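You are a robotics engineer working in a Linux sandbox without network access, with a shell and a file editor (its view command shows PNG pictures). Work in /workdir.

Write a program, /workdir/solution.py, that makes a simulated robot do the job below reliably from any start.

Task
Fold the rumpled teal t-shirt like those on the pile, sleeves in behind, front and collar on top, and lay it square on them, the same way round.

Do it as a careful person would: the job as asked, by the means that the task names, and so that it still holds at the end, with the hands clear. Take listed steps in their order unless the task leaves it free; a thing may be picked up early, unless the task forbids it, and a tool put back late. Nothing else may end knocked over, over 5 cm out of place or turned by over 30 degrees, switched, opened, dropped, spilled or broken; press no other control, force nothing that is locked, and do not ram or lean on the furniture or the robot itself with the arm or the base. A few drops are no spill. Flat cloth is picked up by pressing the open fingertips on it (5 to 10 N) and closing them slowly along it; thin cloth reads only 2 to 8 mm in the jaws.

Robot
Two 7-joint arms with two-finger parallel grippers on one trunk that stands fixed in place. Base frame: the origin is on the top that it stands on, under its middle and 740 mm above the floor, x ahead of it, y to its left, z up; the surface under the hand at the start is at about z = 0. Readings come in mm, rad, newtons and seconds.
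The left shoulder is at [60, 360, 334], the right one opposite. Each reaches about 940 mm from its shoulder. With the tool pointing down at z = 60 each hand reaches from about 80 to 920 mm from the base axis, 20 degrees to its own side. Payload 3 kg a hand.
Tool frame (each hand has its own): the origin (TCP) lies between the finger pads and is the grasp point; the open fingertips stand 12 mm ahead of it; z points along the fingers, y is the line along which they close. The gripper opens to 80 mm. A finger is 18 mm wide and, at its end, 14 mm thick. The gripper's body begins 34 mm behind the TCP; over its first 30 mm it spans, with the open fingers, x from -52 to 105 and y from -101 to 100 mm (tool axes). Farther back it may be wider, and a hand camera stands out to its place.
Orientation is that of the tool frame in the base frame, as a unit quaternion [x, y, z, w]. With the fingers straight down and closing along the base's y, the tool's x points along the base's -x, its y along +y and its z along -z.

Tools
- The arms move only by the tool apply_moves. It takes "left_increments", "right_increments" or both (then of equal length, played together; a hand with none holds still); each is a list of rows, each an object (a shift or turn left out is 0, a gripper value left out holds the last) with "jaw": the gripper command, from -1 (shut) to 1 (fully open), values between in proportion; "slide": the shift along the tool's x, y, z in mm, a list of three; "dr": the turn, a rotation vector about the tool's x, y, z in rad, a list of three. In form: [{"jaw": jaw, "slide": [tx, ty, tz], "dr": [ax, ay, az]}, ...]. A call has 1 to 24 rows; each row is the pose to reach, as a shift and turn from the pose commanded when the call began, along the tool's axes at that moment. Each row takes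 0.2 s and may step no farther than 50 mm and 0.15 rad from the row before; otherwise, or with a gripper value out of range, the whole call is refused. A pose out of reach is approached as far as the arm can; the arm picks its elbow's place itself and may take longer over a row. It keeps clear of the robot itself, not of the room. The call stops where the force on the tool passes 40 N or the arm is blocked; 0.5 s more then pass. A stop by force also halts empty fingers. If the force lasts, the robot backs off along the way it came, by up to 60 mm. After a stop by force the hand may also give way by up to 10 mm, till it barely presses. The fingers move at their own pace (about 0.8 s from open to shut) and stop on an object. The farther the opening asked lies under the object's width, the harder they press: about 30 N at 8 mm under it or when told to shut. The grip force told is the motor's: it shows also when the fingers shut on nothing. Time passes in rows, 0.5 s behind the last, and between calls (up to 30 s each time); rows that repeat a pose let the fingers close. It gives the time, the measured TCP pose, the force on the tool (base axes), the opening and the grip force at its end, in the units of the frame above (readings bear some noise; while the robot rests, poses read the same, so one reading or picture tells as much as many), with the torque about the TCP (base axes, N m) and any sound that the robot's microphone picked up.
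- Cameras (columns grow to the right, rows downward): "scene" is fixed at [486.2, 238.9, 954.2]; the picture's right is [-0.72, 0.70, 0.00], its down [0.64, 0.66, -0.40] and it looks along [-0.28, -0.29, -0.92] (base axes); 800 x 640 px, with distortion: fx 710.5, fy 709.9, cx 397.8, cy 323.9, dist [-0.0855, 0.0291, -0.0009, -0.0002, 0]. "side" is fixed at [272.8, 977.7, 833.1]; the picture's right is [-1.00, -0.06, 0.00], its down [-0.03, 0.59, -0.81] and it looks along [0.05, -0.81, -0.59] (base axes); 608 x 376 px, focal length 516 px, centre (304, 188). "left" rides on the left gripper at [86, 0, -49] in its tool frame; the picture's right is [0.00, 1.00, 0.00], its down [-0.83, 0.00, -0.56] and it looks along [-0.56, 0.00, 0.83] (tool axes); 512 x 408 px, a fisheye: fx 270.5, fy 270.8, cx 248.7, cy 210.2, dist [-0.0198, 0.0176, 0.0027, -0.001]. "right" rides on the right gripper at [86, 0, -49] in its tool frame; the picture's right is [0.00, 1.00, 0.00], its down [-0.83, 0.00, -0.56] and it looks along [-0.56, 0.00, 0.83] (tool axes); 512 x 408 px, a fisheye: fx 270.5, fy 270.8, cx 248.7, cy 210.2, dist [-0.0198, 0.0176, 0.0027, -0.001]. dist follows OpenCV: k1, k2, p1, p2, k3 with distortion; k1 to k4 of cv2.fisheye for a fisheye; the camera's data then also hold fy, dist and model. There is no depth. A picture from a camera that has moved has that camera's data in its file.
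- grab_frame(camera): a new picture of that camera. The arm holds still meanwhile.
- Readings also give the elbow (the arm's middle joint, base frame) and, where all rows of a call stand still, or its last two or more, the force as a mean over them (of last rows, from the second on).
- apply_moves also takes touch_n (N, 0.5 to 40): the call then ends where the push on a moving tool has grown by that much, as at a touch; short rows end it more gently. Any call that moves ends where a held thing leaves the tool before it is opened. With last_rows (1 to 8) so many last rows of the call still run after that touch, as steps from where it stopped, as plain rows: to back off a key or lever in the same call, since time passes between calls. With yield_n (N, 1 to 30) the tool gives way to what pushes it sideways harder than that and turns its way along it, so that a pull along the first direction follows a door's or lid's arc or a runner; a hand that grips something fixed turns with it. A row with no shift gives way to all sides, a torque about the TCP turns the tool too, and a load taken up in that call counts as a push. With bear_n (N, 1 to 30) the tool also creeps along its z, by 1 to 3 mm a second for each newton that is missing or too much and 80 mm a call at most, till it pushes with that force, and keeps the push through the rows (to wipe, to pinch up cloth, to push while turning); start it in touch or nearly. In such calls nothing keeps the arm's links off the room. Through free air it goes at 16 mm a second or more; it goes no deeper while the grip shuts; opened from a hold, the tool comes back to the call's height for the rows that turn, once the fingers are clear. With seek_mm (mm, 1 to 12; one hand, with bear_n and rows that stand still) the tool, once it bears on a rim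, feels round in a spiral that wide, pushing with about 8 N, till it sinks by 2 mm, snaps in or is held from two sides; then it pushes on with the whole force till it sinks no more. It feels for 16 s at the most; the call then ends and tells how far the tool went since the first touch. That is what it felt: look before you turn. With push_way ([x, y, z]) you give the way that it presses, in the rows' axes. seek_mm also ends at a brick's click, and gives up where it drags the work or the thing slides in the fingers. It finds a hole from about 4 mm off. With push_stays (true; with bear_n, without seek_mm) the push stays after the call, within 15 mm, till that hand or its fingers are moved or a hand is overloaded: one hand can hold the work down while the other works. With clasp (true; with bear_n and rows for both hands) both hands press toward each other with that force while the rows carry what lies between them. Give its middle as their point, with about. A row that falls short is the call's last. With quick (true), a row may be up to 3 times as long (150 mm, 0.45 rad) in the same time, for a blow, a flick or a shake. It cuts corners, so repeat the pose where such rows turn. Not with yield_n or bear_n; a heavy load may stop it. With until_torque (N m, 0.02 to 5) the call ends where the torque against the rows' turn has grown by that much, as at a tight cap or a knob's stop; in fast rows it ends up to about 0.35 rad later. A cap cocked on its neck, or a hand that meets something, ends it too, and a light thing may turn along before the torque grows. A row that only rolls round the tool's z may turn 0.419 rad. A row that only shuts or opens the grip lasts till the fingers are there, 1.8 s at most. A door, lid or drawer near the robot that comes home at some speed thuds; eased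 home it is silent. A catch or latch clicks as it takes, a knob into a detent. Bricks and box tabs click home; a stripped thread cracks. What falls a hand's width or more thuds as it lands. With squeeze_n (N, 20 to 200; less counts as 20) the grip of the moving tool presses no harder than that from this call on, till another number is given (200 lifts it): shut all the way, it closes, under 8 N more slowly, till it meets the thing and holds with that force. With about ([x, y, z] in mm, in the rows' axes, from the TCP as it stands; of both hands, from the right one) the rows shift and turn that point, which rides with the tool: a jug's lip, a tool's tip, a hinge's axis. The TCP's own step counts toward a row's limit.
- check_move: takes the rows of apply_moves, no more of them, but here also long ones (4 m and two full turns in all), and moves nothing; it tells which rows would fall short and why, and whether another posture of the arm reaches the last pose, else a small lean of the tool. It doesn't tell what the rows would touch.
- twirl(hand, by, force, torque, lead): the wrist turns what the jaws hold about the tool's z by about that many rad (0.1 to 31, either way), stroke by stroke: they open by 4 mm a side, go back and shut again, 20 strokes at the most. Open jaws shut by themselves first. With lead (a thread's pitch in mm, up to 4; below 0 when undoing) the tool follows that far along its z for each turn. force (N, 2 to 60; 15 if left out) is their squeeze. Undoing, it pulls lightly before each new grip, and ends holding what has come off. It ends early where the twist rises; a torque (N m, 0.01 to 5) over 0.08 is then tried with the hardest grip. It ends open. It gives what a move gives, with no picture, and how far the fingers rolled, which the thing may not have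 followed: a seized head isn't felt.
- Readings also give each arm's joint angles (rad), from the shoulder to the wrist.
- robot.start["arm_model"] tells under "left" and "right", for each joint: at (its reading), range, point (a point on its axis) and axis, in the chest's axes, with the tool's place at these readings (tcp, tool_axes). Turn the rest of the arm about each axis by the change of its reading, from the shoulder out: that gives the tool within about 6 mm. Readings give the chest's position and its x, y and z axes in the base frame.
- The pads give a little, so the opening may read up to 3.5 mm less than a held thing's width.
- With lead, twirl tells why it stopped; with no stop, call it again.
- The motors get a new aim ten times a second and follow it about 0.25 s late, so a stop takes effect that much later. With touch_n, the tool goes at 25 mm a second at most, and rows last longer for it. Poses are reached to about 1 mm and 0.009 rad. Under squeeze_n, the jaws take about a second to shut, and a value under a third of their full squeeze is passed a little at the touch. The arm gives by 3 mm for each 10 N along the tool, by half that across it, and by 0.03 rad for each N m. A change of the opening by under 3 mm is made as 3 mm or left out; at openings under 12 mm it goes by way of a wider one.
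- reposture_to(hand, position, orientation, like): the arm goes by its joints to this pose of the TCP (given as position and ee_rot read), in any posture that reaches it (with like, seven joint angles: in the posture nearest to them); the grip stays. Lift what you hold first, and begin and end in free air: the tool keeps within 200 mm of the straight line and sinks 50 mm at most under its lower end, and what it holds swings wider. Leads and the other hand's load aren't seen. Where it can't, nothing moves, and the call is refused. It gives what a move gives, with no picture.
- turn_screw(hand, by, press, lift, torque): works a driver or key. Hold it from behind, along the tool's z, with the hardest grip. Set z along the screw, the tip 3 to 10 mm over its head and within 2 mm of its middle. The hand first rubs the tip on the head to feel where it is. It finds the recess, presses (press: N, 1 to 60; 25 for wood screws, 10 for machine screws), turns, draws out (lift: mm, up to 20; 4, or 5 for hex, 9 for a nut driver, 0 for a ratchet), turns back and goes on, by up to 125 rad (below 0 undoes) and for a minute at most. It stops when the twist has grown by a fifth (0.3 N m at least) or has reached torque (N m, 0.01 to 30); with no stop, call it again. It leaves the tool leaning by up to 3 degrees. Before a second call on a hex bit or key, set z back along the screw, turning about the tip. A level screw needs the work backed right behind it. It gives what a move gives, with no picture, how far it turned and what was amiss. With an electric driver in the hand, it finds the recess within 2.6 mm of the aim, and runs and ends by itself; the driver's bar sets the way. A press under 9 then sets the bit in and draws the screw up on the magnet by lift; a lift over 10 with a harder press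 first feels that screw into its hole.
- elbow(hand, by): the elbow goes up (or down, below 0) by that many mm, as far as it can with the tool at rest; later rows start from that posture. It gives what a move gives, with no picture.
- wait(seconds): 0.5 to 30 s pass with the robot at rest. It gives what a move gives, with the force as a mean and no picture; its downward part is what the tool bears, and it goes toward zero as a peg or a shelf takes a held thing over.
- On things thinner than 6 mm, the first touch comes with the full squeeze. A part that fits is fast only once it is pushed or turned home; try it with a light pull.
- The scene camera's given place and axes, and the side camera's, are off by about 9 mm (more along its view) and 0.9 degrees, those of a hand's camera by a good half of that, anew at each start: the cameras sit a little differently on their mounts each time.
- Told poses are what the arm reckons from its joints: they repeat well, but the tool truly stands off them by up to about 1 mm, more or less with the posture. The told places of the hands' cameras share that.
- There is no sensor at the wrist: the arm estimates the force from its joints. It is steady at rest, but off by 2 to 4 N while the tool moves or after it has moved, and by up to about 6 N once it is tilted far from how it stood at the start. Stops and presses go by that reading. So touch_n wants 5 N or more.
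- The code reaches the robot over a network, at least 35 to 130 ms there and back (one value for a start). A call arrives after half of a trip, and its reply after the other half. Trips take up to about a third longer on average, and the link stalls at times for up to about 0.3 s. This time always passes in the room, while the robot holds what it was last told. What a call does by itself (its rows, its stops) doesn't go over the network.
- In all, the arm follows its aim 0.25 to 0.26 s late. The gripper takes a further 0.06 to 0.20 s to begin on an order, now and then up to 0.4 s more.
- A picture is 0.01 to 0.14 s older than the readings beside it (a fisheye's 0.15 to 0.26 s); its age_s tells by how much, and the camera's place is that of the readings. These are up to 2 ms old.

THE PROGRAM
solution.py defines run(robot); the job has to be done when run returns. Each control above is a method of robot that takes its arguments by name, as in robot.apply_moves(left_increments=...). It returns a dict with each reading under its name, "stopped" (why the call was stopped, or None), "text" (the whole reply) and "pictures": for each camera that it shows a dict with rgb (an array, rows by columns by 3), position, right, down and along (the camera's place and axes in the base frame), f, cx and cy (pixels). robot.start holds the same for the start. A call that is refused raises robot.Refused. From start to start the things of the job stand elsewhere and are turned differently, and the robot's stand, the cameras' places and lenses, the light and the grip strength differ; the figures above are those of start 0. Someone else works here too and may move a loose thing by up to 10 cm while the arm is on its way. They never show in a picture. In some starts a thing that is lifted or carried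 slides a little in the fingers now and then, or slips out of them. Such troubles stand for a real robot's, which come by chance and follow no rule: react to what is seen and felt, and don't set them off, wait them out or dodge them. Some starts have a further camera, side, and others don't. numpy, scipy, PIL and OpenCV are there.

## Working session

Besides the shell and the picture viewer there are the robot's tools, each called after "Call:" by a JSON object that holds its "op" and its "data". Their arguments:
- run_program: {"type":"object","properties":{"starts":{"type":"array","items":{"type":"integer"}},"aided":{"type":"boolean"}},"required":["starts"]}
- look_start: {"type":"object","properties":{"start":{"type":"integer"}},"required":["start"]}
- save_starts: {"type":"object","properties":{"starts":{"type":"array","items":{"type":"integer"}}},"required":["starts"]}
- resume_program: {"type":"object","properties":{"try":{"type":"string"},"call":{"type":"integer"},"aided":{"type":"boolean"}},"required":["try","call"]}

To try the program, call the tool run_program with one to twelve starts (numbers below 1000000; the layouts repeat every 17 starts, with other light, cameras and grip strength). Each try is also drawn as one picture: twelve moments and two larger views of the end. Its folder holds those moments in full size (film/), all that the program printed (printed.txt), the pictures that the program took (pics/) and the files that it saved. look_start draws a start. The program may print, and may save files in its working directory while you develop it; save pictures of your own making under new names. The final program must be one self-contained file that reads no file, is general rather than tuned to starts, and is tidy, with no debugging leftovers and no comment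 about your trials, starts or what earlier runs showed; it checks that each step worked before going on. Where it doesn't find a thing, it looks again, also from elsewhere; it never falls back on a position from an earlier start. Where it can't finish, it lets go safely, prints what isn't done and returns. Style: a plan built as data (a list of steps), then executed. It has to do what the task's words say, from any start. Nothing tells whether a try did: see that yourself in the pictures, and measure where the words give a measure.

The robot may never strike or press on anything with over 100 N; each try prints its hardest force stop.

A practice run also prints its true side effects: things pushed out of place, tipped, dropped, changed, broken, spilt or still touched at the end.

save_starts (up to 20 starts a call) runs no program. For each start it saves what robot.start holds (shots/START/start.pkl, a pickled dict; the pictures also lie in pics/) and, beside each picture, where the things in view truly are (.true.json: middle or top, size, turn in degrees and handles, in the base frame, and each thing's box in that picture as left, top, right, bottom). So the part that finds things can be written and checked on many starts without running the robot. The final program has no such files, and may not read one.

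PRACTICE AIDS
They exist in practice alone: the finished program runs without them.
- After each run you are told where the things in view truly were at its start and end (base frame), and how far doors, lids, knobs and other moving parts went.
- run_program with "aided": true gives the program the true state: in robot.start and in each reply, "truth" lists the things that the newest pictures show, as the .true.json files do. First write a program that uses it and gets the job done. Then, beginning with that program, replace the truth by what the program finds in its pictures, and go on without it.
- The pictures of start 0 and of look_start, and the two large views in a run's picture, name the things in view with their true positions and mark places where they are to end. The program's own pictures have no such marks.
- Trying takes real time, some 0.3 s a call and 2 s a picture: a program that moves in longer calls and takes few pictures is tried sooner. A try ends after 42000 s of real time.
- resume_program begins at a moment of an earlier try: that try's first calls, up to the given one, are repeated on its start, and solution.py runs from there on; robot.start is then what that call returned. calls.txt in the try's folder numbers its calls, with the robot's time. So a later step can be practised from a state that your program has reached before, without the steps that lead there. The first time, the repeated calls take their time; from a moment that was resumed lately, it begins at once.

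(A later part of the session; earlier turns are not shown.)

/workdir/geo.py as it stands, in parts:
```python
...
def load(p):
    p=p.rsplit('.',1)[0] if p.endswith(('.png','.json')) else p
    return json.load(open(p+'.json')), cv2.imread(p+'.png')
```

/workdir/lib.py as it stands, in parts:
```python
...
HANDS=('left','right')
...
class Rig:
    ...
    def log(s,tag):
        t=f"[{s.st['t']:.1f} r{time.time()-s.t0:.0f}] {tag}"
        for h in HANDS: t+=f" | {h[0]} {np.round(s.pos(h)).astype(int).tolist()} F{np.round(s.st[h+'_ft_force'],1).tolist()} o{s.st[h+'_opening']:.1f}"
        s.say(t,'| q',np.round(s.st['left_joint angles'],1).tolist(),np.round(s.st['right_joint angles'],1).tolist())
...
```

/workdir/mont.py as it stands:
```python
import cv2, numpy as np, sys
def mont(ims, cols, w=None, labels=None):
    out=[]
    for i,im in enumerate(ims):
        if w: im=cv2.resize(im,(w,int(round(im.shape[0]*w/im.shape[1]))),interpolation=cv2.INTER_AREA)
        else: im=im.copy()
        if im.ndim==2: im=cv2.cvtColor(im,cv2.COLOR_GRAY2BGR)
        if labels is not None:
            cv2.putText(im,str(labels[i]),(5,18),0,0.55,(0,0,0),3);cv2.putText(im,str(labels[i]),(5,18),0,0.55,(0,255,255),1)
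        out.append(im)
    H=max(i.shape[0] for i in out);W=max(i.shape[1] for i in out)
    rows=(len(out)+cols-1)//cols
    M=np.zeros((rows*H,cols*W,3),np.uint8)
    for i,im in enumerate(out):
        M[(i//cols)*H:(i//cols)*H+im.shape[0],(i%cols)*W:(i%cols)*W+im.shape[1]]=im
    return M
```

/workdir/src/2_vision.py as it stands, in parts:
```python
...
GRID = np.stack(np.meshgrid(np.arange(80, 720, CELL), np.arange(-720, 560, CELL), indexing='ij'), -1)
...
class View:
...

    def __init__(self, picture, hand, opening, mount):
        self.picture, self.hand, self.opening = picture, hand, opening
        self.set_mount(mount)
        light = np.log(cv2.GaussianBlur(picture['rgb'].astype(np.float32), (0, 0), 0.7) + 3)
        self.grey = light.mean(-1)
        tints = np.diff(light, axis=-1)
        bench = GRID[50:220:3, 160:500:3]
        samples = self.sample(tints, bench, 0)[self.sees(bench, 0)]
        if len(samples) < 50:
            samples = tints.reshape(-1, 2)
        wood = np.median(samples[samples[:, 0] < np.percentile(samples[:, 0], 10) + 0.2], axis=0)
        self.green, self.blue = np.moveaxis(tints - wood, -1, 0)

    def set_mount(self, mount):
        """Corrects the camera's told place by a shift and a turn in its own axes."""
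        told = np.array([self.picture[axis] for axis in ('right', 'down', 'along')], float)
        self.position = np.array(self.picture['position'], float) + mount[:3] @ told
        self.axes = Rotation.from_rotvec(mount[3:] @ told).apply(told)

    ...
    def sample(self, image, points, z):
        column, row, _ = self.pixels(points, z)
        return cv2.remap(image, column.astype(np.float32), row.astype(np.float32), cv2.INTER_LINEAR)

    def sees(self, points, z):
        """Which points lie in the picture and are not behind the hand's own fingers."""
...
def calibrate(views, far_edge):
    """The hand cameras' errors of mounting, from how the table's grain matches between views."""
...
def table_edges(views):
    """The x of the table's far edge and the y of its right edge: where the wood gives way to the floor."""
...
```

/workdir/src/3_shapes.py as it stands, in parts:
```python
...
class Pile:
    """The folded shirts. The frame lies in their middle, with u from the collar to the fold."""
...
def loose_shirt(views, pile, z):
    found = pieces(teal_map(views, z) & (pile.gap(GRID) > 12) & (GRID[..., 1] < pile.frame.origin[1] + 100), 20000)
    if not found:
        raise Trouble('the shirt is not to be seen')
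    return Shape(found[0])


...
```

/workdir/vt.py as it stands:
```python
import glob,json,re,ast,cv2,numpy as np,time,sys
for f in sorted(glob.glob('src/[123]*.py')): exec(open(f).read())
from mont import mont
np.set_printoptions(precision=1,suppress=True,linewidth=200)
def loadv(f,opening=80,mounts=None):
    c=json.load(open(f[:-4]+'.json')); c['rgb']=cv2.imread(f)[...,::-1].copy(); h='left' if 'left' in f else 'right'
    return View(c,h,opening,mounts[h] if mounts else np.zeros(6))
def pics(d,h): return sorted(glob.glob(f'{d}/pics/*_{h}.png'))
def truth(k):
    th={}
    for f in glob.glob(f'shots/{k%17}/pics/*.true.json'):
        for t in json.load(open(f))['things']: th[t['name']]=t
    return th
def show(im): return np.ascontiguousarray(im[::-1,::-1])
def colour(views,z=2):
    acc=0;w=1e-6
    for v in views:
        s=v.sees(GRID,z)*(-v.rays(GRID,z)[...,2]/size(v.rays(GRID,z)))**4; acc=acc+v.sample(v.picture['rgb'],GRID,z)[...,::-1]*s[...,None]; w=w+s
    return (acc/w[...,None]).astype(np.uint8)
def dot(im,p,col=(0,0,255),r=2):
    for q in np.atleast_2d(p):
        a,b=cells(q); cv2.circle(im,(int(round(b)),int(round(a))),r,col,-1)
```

View /workdir/start0/pics/000_scene.png

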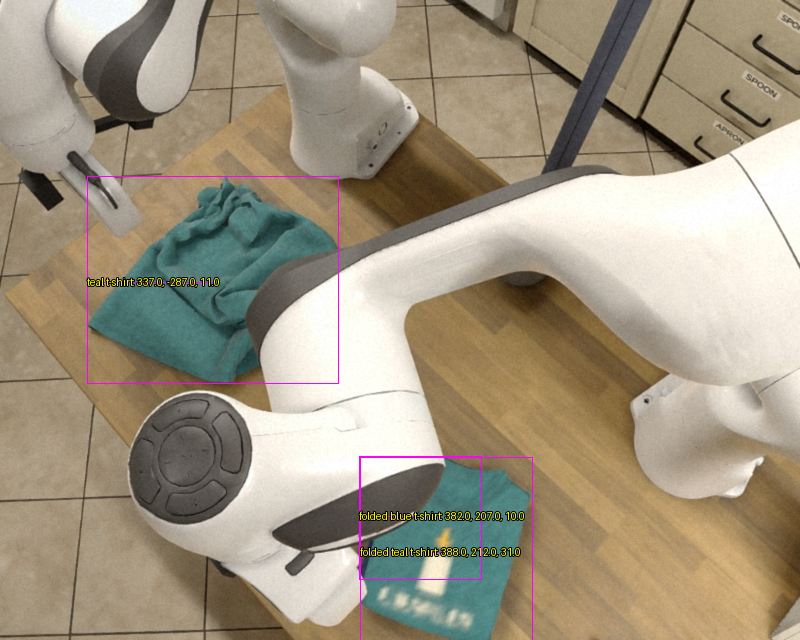

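```bash
cd /workdir && grep -h NOTE runs/00[456]_*/log.txt runs/00[45]_*/printed.txt 2>/dev/null | sed 's/[0-9.-]\+/N/g' | cut -c1-260 | sort | uniq -c | sort -rn | head -20; python -c "
import pickle
s=pickle.load(open('shots/0/start.pkl','rb')); print([k for k in s]); print({k:list(v) for k,v in s['pictures'].items()})"; cat runs/006_start0/log.txt | cut -c1-210 | head -70; head -30 runs/006_start0/calls.txt
```

```text
     12   NOTE left hand out of reach, approached as far as the arm can: row N (row N: the arm would meet the other arm; short by N mm and N rad)
      4   NOTE stops so far: N, the hardest at N N / stopped in row N (right hand): the force on the tool passed its limit at N N (the readings are from after the stop); the commanded pose is now the measured one
      3   NOTE left hand out of reach, approached as far as the arm can: row N (row N: the arm would meet the robot's body; short by N mm and N rad)
      1   NOTE the left wrist leant on something, up to N N
      1   NOTE stops so far: N / stopped in row N (left hand): the arm was blocked (arm near the other arm); the commanded pose is now the measured one
      1   NOTE stopped in row N (left hand): the held thing left the tool; the commanded pose is now the measured one
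      1   NOTE left hand out of reach, approached as far as the arm can: row N (row N: the arm would meet the other arm; short by N mm and N rad) / right hand out of reach, approached as far as the arm can: row N (row N: the arm would meet the other arm; short by N mm
['stopped', 'text', 't', 'left_position', 'left_ee_rot', 'left_ft_force', 'left_wrist_torque', 'left_opening', 'left_gripper_force', 'left_joint angles', 'left_elbow', 'right_position', 'right_ee_rot', 'right_ft_force', 'right_wrist_torque', 'right_opening', 'right_gripper_force', 'right_joint angles', 'right_elbow', 'chest position', 'chest axes', 'pictures', 'arm_model']
{'scene': ['position', 'right', 'down', 'along', 'f', 'cx', 'cy', 'fy', 'dist', 'model', 'age_s', 'rgb'], 'right': ['position', 'right', 'down', 'along', 'f', 'cx', 'cy', 'fy', 'dist', 'model', 'age_s', 'rgb'], 'left': ['position', 'right', 'down', 'along', 'f', 'cx', 'cy', 'fy', 'dist', 'model', 'age_s', 'rgb'], 'side': ['position', 'right', 'down', 'along', 'f', 'cx', 'cy', 'age_s', 'rgb']}
start 0 (1, (40, 12), (50, 22, 0, 0))
[2.2 r11] above | l [403, -120, 259] F[0.1, 0.1, 0.2] o40.0 | r [526, -388, 259] F[0.2, 0.1, 0.4] o40.0 | q [0.6, 0.2, 0.4, 2.1, -0.1, 0.9, -0.2] [0.2, -0.1, -0.3, 2.4, 0.0, 0.9, -2.0]
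   own [[394.0, -145.0, 2.0], [542.0, -366.0, 2.0], [263.0, -436.0, 3.0], [280.0, -98.0, 1.0]] neck [219.0, -310.0, 3.0] open 0.55 top 45.0
[4.6 r44] over | l [402, -149, 19] F[-0.4, -0.6, 1.4] o40.0 | r [524, -359, 19] F[-0.2, 0.3, -0.3] o40.0 | q [0.7, 0.7, 0.2, 2.0, -0.3, 0.5, 0.0] [0.2, 0.5, -0.1, 2.4, 0.4, 0.3, -2.2]
[12.8 r365] shut | l [403, -150, 13] F[-2.5, -1.0, 6.9] o3.2 | r [525, -359, 15] F[-0.3, -1.3, 7.2] o4.4 | q [0.7, 0.7, 0.2, 2.0, -0.3, 0.4, 0.0] [0.2, 0.5, -0.1, 2.4, 0.4, 0.3, -2.2]
[14.2 r435] lifted | l [388, -142, 116] F[0.1, -0.8, 1.3] o3.2 | r [479, -366, 118] F[-0.7, 0.6, -1.3] o4.4 | q [0.7, 0.5, 0.3, 2.1, -0.2, 0.5, -0.0] [0.2, 0.1, -0.2, 2.6, 0.2, 0.5, -2.2]
   own [[387.0, -136.0, 108.0], [484.0, -376.0, 104.0], [263.0, -438.0, 3.0], [280.0, -97.0, 1.0]] neck [219.0, -310.0, 3.0] open 0.5 top 123.0
true corner True
[18.6 r581] hang | l [296, 70, 440] F[-0.3, 0.3, -1.5] o3.2 | r [568, 72, 440] F[-0.6, 0.3, 0.3] o4.4 | q [0.4, -0.8, 0.4, 2.5, 0.1, 1.2, 0.7] [0.5, 0.6, 0.2, 1.0, 0.1, 1.8, -2.4]
   own [[292.0, 71.0, 432.0], [575.0, 74.0, 425.0], [613.0, 107.0, 100.0], [284.0, 92.0, 83.0]] neck [450.0, 98.0, 26.0] open 0.13 top 448.0
[22.5 r724] laid | l [294, -371, 25] F[0.1, 0.0, -0.4] o3.2 | r [571, -375, 28] F[-0.4, 0.4, 0.7] o4.4 | q [0.8, 1.1, 0.5, 1.4, -1.1, 0.5, 2.0] [0.2, 0.5, -0.2, 2.2, -0.1, 0.6, -3.0]
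   own [[290.0, -373.0, 17.0], [579.0, -376.0, 13.0], [632.0, -143.0, -21.0], [226.0, -65.0, 7.0]] neck [466.0, 6.0, 2.0] open 0.82 top 35.0
[27.5 r809] flat | l [441, 62, 298] F[-0.3, -0.3, -1.3] o80.0 | r [441, -403, 300] F[1.2, -1.3, -0.4] o80.0 | q [-0.9, 0.6, 1.8, 2.2, -0.7, 1.3, -0.4] [0.0, -0.5, -0.1, 2.6, -0.3, 1.0, -1.5]
   own [[288.0, -394.0, 15.0], [578.0, -405.0, 19.0], [632.0, -143.0, -21.0], [226.0, -65.0, 7.0]] neck [466.0, 6.0, 2.0] open 0.88 top 30.0
frame [466.72455483  15.97371647] [0.07245548 0.99737165] 411.8047330331654
[30.4 r824] over | l [553, -36, 19] F[-0.5, -1.2, 0.2] o35.6 | r [532, -379, 19] F[0.2, -0.6, 0.7] o36.4 | q [-0.1, 1.1, 0.9, 1.7, -1.1, 1.0, -0.3] [0.0, 0.5, -0.1, 2.4, -0.2, 0.2, -1.4]
[43.2 r1155] shut | l [553, -36, 15] F[0.3, -1.6, 6.1] o4.8 | r [532, -379, 15] F[-2.0, 2.2, 6.3] o4.4 | q [-0.1, 1.1, 0.9, 1.7, -1.1, 1.0, -0.3] [0.0, 0.5, -0.1, 2.4, -0.2, 0.2, -1.4]
strip [250. -90.] [ 330.89213511 -425.40641389] 96.46299140089377
[47.4 r1242] up | l [510, -25, 341] F[0.0, 0.2, -0.4] o4.4 | r [592, -364, 341] F[-1.7, 1.2, -1.6] o4.4 | q [-0.4, 0.6, 1.4, 1.8, -0.6, 1.4, -0.2] [0.1, -0.1, -0.1, 2.1, -0.1, 1.1, -1.7]
   own [[595.0, -414.0, 96.0], [620.0, -389.0, 280.0], [564.0, -70.0, 205.0], [508.0, -101.0, 2.0]] neck [504.0, 2.0, 236.0] open 0.14 top 342.0
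[51.2 r1345] lowered | l [264, -86, 22] F[-1.9, -1.5, -0.6] o4.4 | r [344, -424, 23] F[0.8, 0.3, 0.8] o4.4 | q [0.3, 0.8, 0.9, 2.2, -1.2, 0.8, 0.7] [0.1, 0.3, -0.4, 2.9, -0.6, 0.0, -1.5]
   own [[567.0, -428.0, 2.0], [396.0, -444.0, 22.0], [408.0, -98.0, 18.0], [508.0, -102.0, 1.0]] neck [342.0, -37.0, 2.0] open 0.71 top 24.0
[54.9 r1388] flipped | l [420, -10, 300] F[0.3, 0.4, 0.6] o79.6 | r [421, -475, 300] F[-1.9, -1.6, -0.7] o80.0 | q [-0.6, 0.5, 1.6, 2.1, -0.6, 1.3, -0.3] [-0.2, -0.5, -0.1, 2.7, -0.3, 1.0, -1.7]
   own [[567.0, -428.0, 2.0], [398.0, -444.0, 23.0], [408.0, -98.0, 17.0], [508.0, -102.0, 1.0]] neck [343.0, -37.0, 2.0] open 0.72 top 23.0
[57.8 r1405] over | l [493, -135, 19] F[0.6, 1.3, 2.4] o39.6 | r [550, -409, 19] F[-1.0, -1.6, 0.3] o40.0 | q [0.2, 1.1, 0.8, 1.6, -1.0, 1.0, 0.1] [-0.1, 0.5, -0.0, 2.4, -0.2, 0.2, -1.7]
[66.2 r1701] shut | l [494, -135, 16] F[-1.3, -0.2, 7.9] o3.6 | r [550, -410, 14] F[-3.5, 0.3, 8.5] o4.0 | q [0.2, 1.1, 0.8, 1.6, -1.0, 1.0, 0.1] [-0.1, 0.5, -0.1, 2.4, -0.2, 0.2, -1.7]
radii {'left': np.float64(36.63555369944942), 'right': np.float64(28.91879260942659)}
[68.0 r1767] over2 | l [427, -150, 31] F[-1.0, 0.3, -1.1] o3.6 | r [502, -421, 30] F[1.6, 0.6, 0.7] o4.0 | q [0.1, 1.2, 1.0, 1.6, -0.7, 1.1, -0.1] [-0.0, 0.5, -0.1, 2.3, -0.2, 0.7, -1.7]
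   own [[501.0, -439.0, 18.0], [417.0, -444.0, 23.0], [416.0, -99.0, 12.0], [456.0, -117.0, 1.0]] neck [350.0, -37.0, 2.0] open 0.52 top 40.0
[71.9 r1853] strip | l [392, -10, 299] F[-1.1, 0.9, -1.3] o79.6 | r [401, -475, 300] F[-0.4, -0.9, -0.2] o80.0 | q [-0.7, 0.6, 1.7, 2.1, -0.7, 1.4, -0.2] [-0.1, -0.6, -0.1, 2.7, -0.3, 1.0, -1.6]
   own [[497.0, -437.0, 20.0], [417.0, -444.0, 23.0], [417.0, -98.0, 13.0], [458.0, -116.0, 1.0]] neck [350.0, -37.0, 2.0] open 0.53 top 37.0
[76.8 r1878] over | l [262, -71, 21] F[-1.1, 1.6, -1.1] o39.6 | r [413, -34, 20] F[-1.1, -0.4, 1.7] o40.0 | q [-1.3, -0.6, 2.6, 2.5, 0.2, 0.2, 1.4] [0.6, 0.5, 0.1, 2.3, 0.0, 0.6, -2.7]
[84.8 r2150] shut | l [264, -71, 15] F[1.1, 0.6, 7.8] o4.8 | r [412, -34, 15] F[-0.9, 0.3, 6.5] o3.2 | q [-1.4, -0.6, 2.6, 2.5, 0.2, 0.1, 1.4] [0.6, 0.5, 0.1, 2.3, 0.0, 0.6, -2.7]
drag 168.09113126953048
[87.7 r2234] raised | l [263, -81, 211] F[0.1, -2.5, 1.0] o4.0 | r [418, -45, 209] F[-0.7, -0.5, -0.2] o3.2 | q [-0.2, -0.1, 1.4, 2.4, -0.4, 0.7, 1.7] [0.5, 0.1, 0.2, 2.2, 0.1, 1.1, -2.8]
   own [[451.0, -269.0, 18.0], [393.0, -273.0, 23.0], [228.0, -114.0, 89.0], [502.0, -32.0, 53.0]] neck [356.0, -47.0, 200.0] open 0.32 top 220.0
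[90.8 r2326] folded | l [312, -280, 37] F[0.8, -1.3, -0.2] o4.0 | r [465, -242, 37] F[-1.1, -0.5, 0.1] o3.2 | q [1.3, 0.8, -0.1, 1.8, -0.7, 0.3, 2.1] [0.3, 0.4, -0.0, 2.4, -0.3, 0.7, -2.7]
   own [[449.0, -268.0, 18.0], [396.0, -273.0, 22.0], [315.0, -243.0, 12.0], [495.0, -123.0, 1.0]] neck [404.0, -250.0, 29.0] open 0.28 top 52.0
[96.2 r2402] packet | l [390, 41, 299] F[0.0, -0.3, 0.2] o80.0 | r [400, -411, 300] F[0.4, 1.3, -1.1] o79.6 | q [0.8, -0.2, 0.0, 2.3, -0.1, 1.1, -0.7] [-0.1, -0.6, -0.0, 2.8, -0.2, 1.0, -1.5]
   own [[445.0, -270.0, 9.0], [395.0, -274.0, 17.0], [314.0, -238.0, 12.0], [495.0, -123.0, 1.0]] neck [411.0, -297.0, 12.0] open 0.3 top 38.0
ends [-208.86991006 -201.03570877] -227.1459007952308
[101.0 r2424] over | l [315, -298, 24] F[-0.1, 0.0, -0.7] o50.0 | r [469, -261, 24] F[-1.0, 0.6, 2.7] o49.6 | q [1.3, 0.9, -0.1, 1.5, -0.3, 0.7, 1.7] [0.3, 0.4, -0.0, 2.5, 0.0, 0.5, -3.2]
[110.2 r2709] shut | l [319, -297, 14] F[-1.4, 0.1, 8.0] o5.6 | r [467, -261, 20] F[-1.4, 1.1, 8.6] o6.4 | q [1.3, 0.9, -0.1, 1.5, -0.3, 0.7, 1.7] [0.3, 0.4, -0.0, 2.5, 0.0, 0.5, -3.2]
[117.4 r2898] carry | l [461, 340, 300] F[1.1, 0.0, -1.1] o3.2 | r [535, 200, 300] F[-0.2, -0.1, -0.1] o4.8 | q [1.1, -0.9, -1.1, 2.6, -0.7, 1.0, -0.5] [0.8, 0.6, 0.1, 1.3, 0.2, 1.1, -1.3]
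   own [[509.0, 214.0, 285.0], [508.0, 172.0, 84.0], [438.0, 334.0, 172.0], [534.0, 148.0, 146.0]] neck [479.0, 249.0, 301.0] open 0.13 top 320.0
[121.4 r3025] placed | l [273, 240, 81] F[0.0, -0.9, 1.2] o3.2 | r [348, 102, 78] F[-0.2, 0.7, 0.7] o5.2 | q [1.7, -0.5, -1.6, 2.9, -0.6, 0.7, -0.3] [0.8, 0.4, 0.2, 2.3, 0.4, 0.3, -1.5]
   own [[324.0, 120.0, 55.0], [494.0, 141.0, 6.0], [346.0, 270.0, 43.0], [477.0, 111.0, 2.0]] neck [291.0, 149.0, 81.0] open 0.28 top 98.0
[126.6 r3094] end | l [387, 381, 300] F[-0.2, 0.1, 0.4] o79.6 | r [400, -19, 299] F[0.6, -0.3, -1.1] o80.0 | q [1.0, -1.0, -0.8, 2.7, -0.9, 1.4, -0.9] [0.8, -0.1, -0.0, 2.2, -0.1, 1.1, -0.7]
   own [[324.0, 118.0, 46.0], [494.0, 141.0, 6.0], [346.0, 270.0, 43.0], [477.0, 111.0, 1.0]] neck [284.0, 144.0, 32.0] open 0.3 top 97.0
[126.6 r3095] end2 | l [387, 381, 300] F[-0.2, 0.1, 0.4] o79.6 | r [400, -19, 299] F[0.6, -0.3, -1.1] o80.0 | q [1.0, -1.0, -0.8, 2.7, -0.9, 1.4, -0.9] [0.8, -0.1, -0.0, 2.2, -0.1, 1.1, -0.7]
   own [[324.0, 118.0, 46.0], [494.0, 141.0, 6.0], [346.0, 270.0, 43.0], [477.0, 111.0, 1.0]] neck [284.0, 144.0, 32.0] open 0.3 top 97.0
{'name': 'teal t-shirt', 'centre': [411.0, 178.0, 56.0], 'corners': [[527.0, 142.0, 29.0], [443.0, 288.0, 49.0], [249.0, 230.0, 66.0], [330.0, 76.0, 53.0]], 'top_z': 97.0, 'own_corners': [[324.0, 118.0, 46.0], 
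1 2.2 s apply_moves
2 2.3 s grab_frame
3 2.4 s grab_frame
4 4.6 s apply_moves
5 12.8 s apply_moves
6 14.2 s apply_moves
7 14.2 s grab_frame
8 14.3 s grab_frame
9 14.4 s grab_frame
10 18.6 s apply_moves
11 18.7 s grab_frame
12 22.5 s apply_moves
13 22.6 s grab_frame
14 25.2 s apply_moves
15 27.5 s apply_moves
16 27.6 s grab_frame
17 27.7 s grab_frame
18 27.8 s grab_frame
19 30.4 s apply_moves
20 43.2 s apply_moves
21 47.4 s apply_moves
22 47.5 s grab_frame
23 51.2 s apply_moves
24 51.3 s grab_frame
25 53.3 s apply_moves
26 54.9 s apply_moves
27 55.0 s grab_frame
28 55.1 s grab_frame
29 55.2 s grab_frame
30 57.8 s apply_moves
```

```bash
cd /workdir && python - <<'EOF'
import re
p='src/2_vision.py'; s=open(p).read()
old=s[s.index('    def __init__(self, picture, hand, opening, mount):'):s.index('    def set_mount(self, mount):')]
new='''    def __init__(self, picture, hand, opening, mount=np.zeros(6), wood=None):
        self.picture, self.hand, self.opening = picture, hand, opening
        self.set_mount(mount)
        light = np.log(cv2.GaussianBlur(picture['rgb'].astype(np.float32), (0, 0), 0.7) + 3)
        self.grey = light.mean(-1)
        tints = np.diff(light, axis=-1)
        self.wood = self.wood_tint(tints) if wood is None else wood
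        self.green, self.blue = np.moveaxis(tints - self.wood, -1, 0)

    def wood_tint(self, tints):
        """The table's tint in this camera: that of the reddest large share of what lies below it."""
        bench = GRID[50:220:3, 160:500:3]
        samples = self.sample(tints, bench, 0)[self.sees(bench, 0)]
        if len(samples) < 50:
            samples = tints.reshape(-1, 2)
        return np.median(samples[samples[:, 0] < np.percentile(samples[:, 0], 10) + 0.2], axis=0)

'''
open(p,'w').write(s.replace(old,new))
EOF
cat > t_wood.py <<'EOF'
from vt import *
np.set_printoptions(precision=2)
for k in (0,13,16,1,3,11,14):
    d=f'runs/006_start{k}'
    for h in HANDS: print(k,h,*[loadv(f).wood for f in pics(d,h)])
for d in sorted(glob.glob('runs/007_*')):
    vs=[loadv(f) for h in HANDS for f in pics(d,h)]; e=table_edges(vs); m=calibrate(vs,e[0]); p=Pile(vs)
    ws=[loadv(f) for h in HANDS for f in pics(d,h)[:3]]; e2=table_edges(ws); m2=calibrate(ws,e2[0]); p2=Pile(ws)
    b=[loadv(pics(d,h)[3],80,m) for h in HANDS]; b2=[loadv(pics(d,h)[3],80,m2) for h in HANDS]
    print(d[-7:],table_edges(vs),table_edges(ws),p2.frame.origin-p.frame.origin,np.array([loose_shirt(b2,p,3).centre-loose_shirt(b,p,3).centre]),loose_shirt(ws,p,3).centre-loose_shirt(b,p,3).centre)
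EOF
python t_wood.py
```

```text
0 left [-0.2 -0.4] [-0.2  -0.39] [-0.21 -0.46] [-0.19 -0.38] [-0.19 -0.37] [-0.19 -0.37] [-0.19 -0.34] [-0.19 -0.33] [-0.17 -0.29]
0 right [-0.19 -0.34] [-0.17 -0.27] [-0.08 -0.13] [-0.2  -0.36] [-0.2  -0.37] [-0.2  -0.36] [-0.2  -0.36] [-0.22 -0.44] [-0.2  -0.37]
13 left [-0.27 -0.36] [-0.29 -0.44] [-0.32 -0.55] [-0.29 -0.44] [-0.29 -0.44] [-0.29 -0.44] [-0.29 -0.43] [-0.28 -0.38] [-0.29 -0.41]
13 right [-0.1  -0.18] [-0.13 -0.24] [-0.08 -0.18] [-0.18 -0.38] [-0.18 -0.4 ] [-0.18 -0.39] [-0.17 -0.37] [-0.18 -0.41] [-0.17 -0.36]
16 left [-0.2  -0.37] [-0.2  -0.38] [-0.22 -0.44] [-0.21 -0.38] [-0.2  -0.36] [-0.2  -0.35] [-0.19 -0.33] [-0.2  -0.36]
16 right [-0.21 -0.39] [-0.19 -0.32] [-0.13 -0.22] [-0.21 -0.37] [-0.21 -0.38] [-0.21 -0.38] [-0.21 -0.38] [-0.06 -0.14]
1 left [-0.19 -0.35] [-0.2  -0.39] [-0.22 -0.47] [-0.19 -0.36] [-0.19 -0.35] [-0.19 -0.34] [-0.19 -0.35] [-0.18 -0.34] [-0.17 -0.3 ]
1 right [-0.17 -0.29] [-0.15 -0.24] [-0.1  -0.17] [-0.18 -0.36] [-0.18 -0.37] [-0.18 -0.34] [-0.19 -0.37] [-0.2  -0.42] [-0.18 -0.35]
3 left [-0.22 -0.35] [-0.22 -0.37] [-0.13 -0.2 ] [-0.22 -0.38] [-0.22 -0.39] [-0.22 -0.38] [-0.22 -0.37] [-0.2  -0.31] [-0.2 -0.3]
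3 right [-0.2  -0.28] [-0.21 -0.33] [-0.23 -0.41] [-0.22 -0.36] [-0.22 -0.38] [-0.22 -0.38] [-0.22 -0.35] [-0.24 -0.48] [-0.23 -0.39]
11 left [-0.18 -0.29] [-0.19 -0.35] [-0.21 -0.4 ] [-0.19 -0.32] [-0.19 -0.33] [-0.19 -0.33] [-0.19 -0.32] [-0.19 -0.32] [-0.18 -0.31]
11 right [-0.16 -0.29] [-0.15 -0.26] [-0.17 -0.33] [-0.17 -0.32] [-0.18 -0.33] [-0.18 -0.34] [-0.18 -0.36] [-0.19 -0.39] [-0.18 -0.34]
14 left [-0.23 -0.35] [-0.24 -0.4 ] [-0.25 -0.46] [-0.23 -0.37] [-0.24 -0.39] [-0.24 -0.38] [-0.23 -0.37] [-0.22 -0.33] [-0.22 -0.34]
14 right [-0.22 -0.38] [-0.21 -0.31] [-0.21 -0.32] [-0.23 -0.39] [-0.23 -0.41] [-0.23 -0.4 ] [-0.23 -0.43] [-0.25 -0.46] [-0.23 -0.4 ]
start19 (np.float64(558.0), np.float64(-618.0)) (np.float64(556.0), np.float64(-616.0)) [-2.48 -0.65] [[-0.28 -1.25]] [1.41 2.37]
start20 (np.float64(606.0), np.float64(-422.0)) (np.float64(606.0), np.float64(-420.0)) [-0.92  1.69] [[-0.1   0.57]] [-3.71 -6.22]
start21 (np.float64(608.0), np.float64(-518.0)) (np.float64(608.0), np.float64(-520.0)) [-1.61 -0.31] [[ 0.07 -0.11]] [1.29 1.42]
start22 (np.float64(608.0), np.float64(-518.0)) (np.float64(606.0), np.float64(-518.0)) [-1.74 -0.11] [[-0.39 -0.42]] [-3.    1.06]
start24 (np.float64(558.0), np.float64(-424.0)) (np.float64(556.0), np.float64(-418.0)) [-0.43  0.34] [[0.23 0.04]] [-4.4  -6.01]
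start25 (np.float64(606.0), np.float64(-520.0)) (np.float64(606.0), np.float64(-520.0)) [-3.78  1.16] [[ 0.36 -1.5 ]] [-2.28  2.36]
start26 (np.float64(558.0), np.float64(-470.0)) (np.float64(556.0), np.float64(-468.0)) [-2.29 -0.74] [[-0.1  -0.24]] [-1.7   0.18]
start27 (np.float64(608.0), np.float64(-520.0)) (np.float64(608.0), np.float64(-520.0)) [-2.2  -1.05] [[0.34 0.14]] [11.32  1.  ]
start29 (np.float64(558.0), np.float64(-470.0)) (np.float64(556.0), np.float64(-470.0)) [-3.   -0.79] [[0.01 0.15]] [-5.07 -4.14]
start30 (np.float64(608.0), np.float64(-618.0)) (np.float64(606.0), np.float64(-616.0)) [-0.19 -1.79] [[0.57 0.16]] [ 2.39 -0.07]
start31 (np.float64(556.0), np.float64(-470.0)) (np.float64(554.0), np.float64(-466.0)) [-4.43 -2.48] [[-0.35 -0.03]] [ 1.94 -1.71]
start32 (np.float64(606.0), np.float64(-520.0)) (np.float64(604.0), np.float64(-518.0)) [-1.31 -0.43] [[-0.24 -0.99]] [-1.2  -1.67]
```

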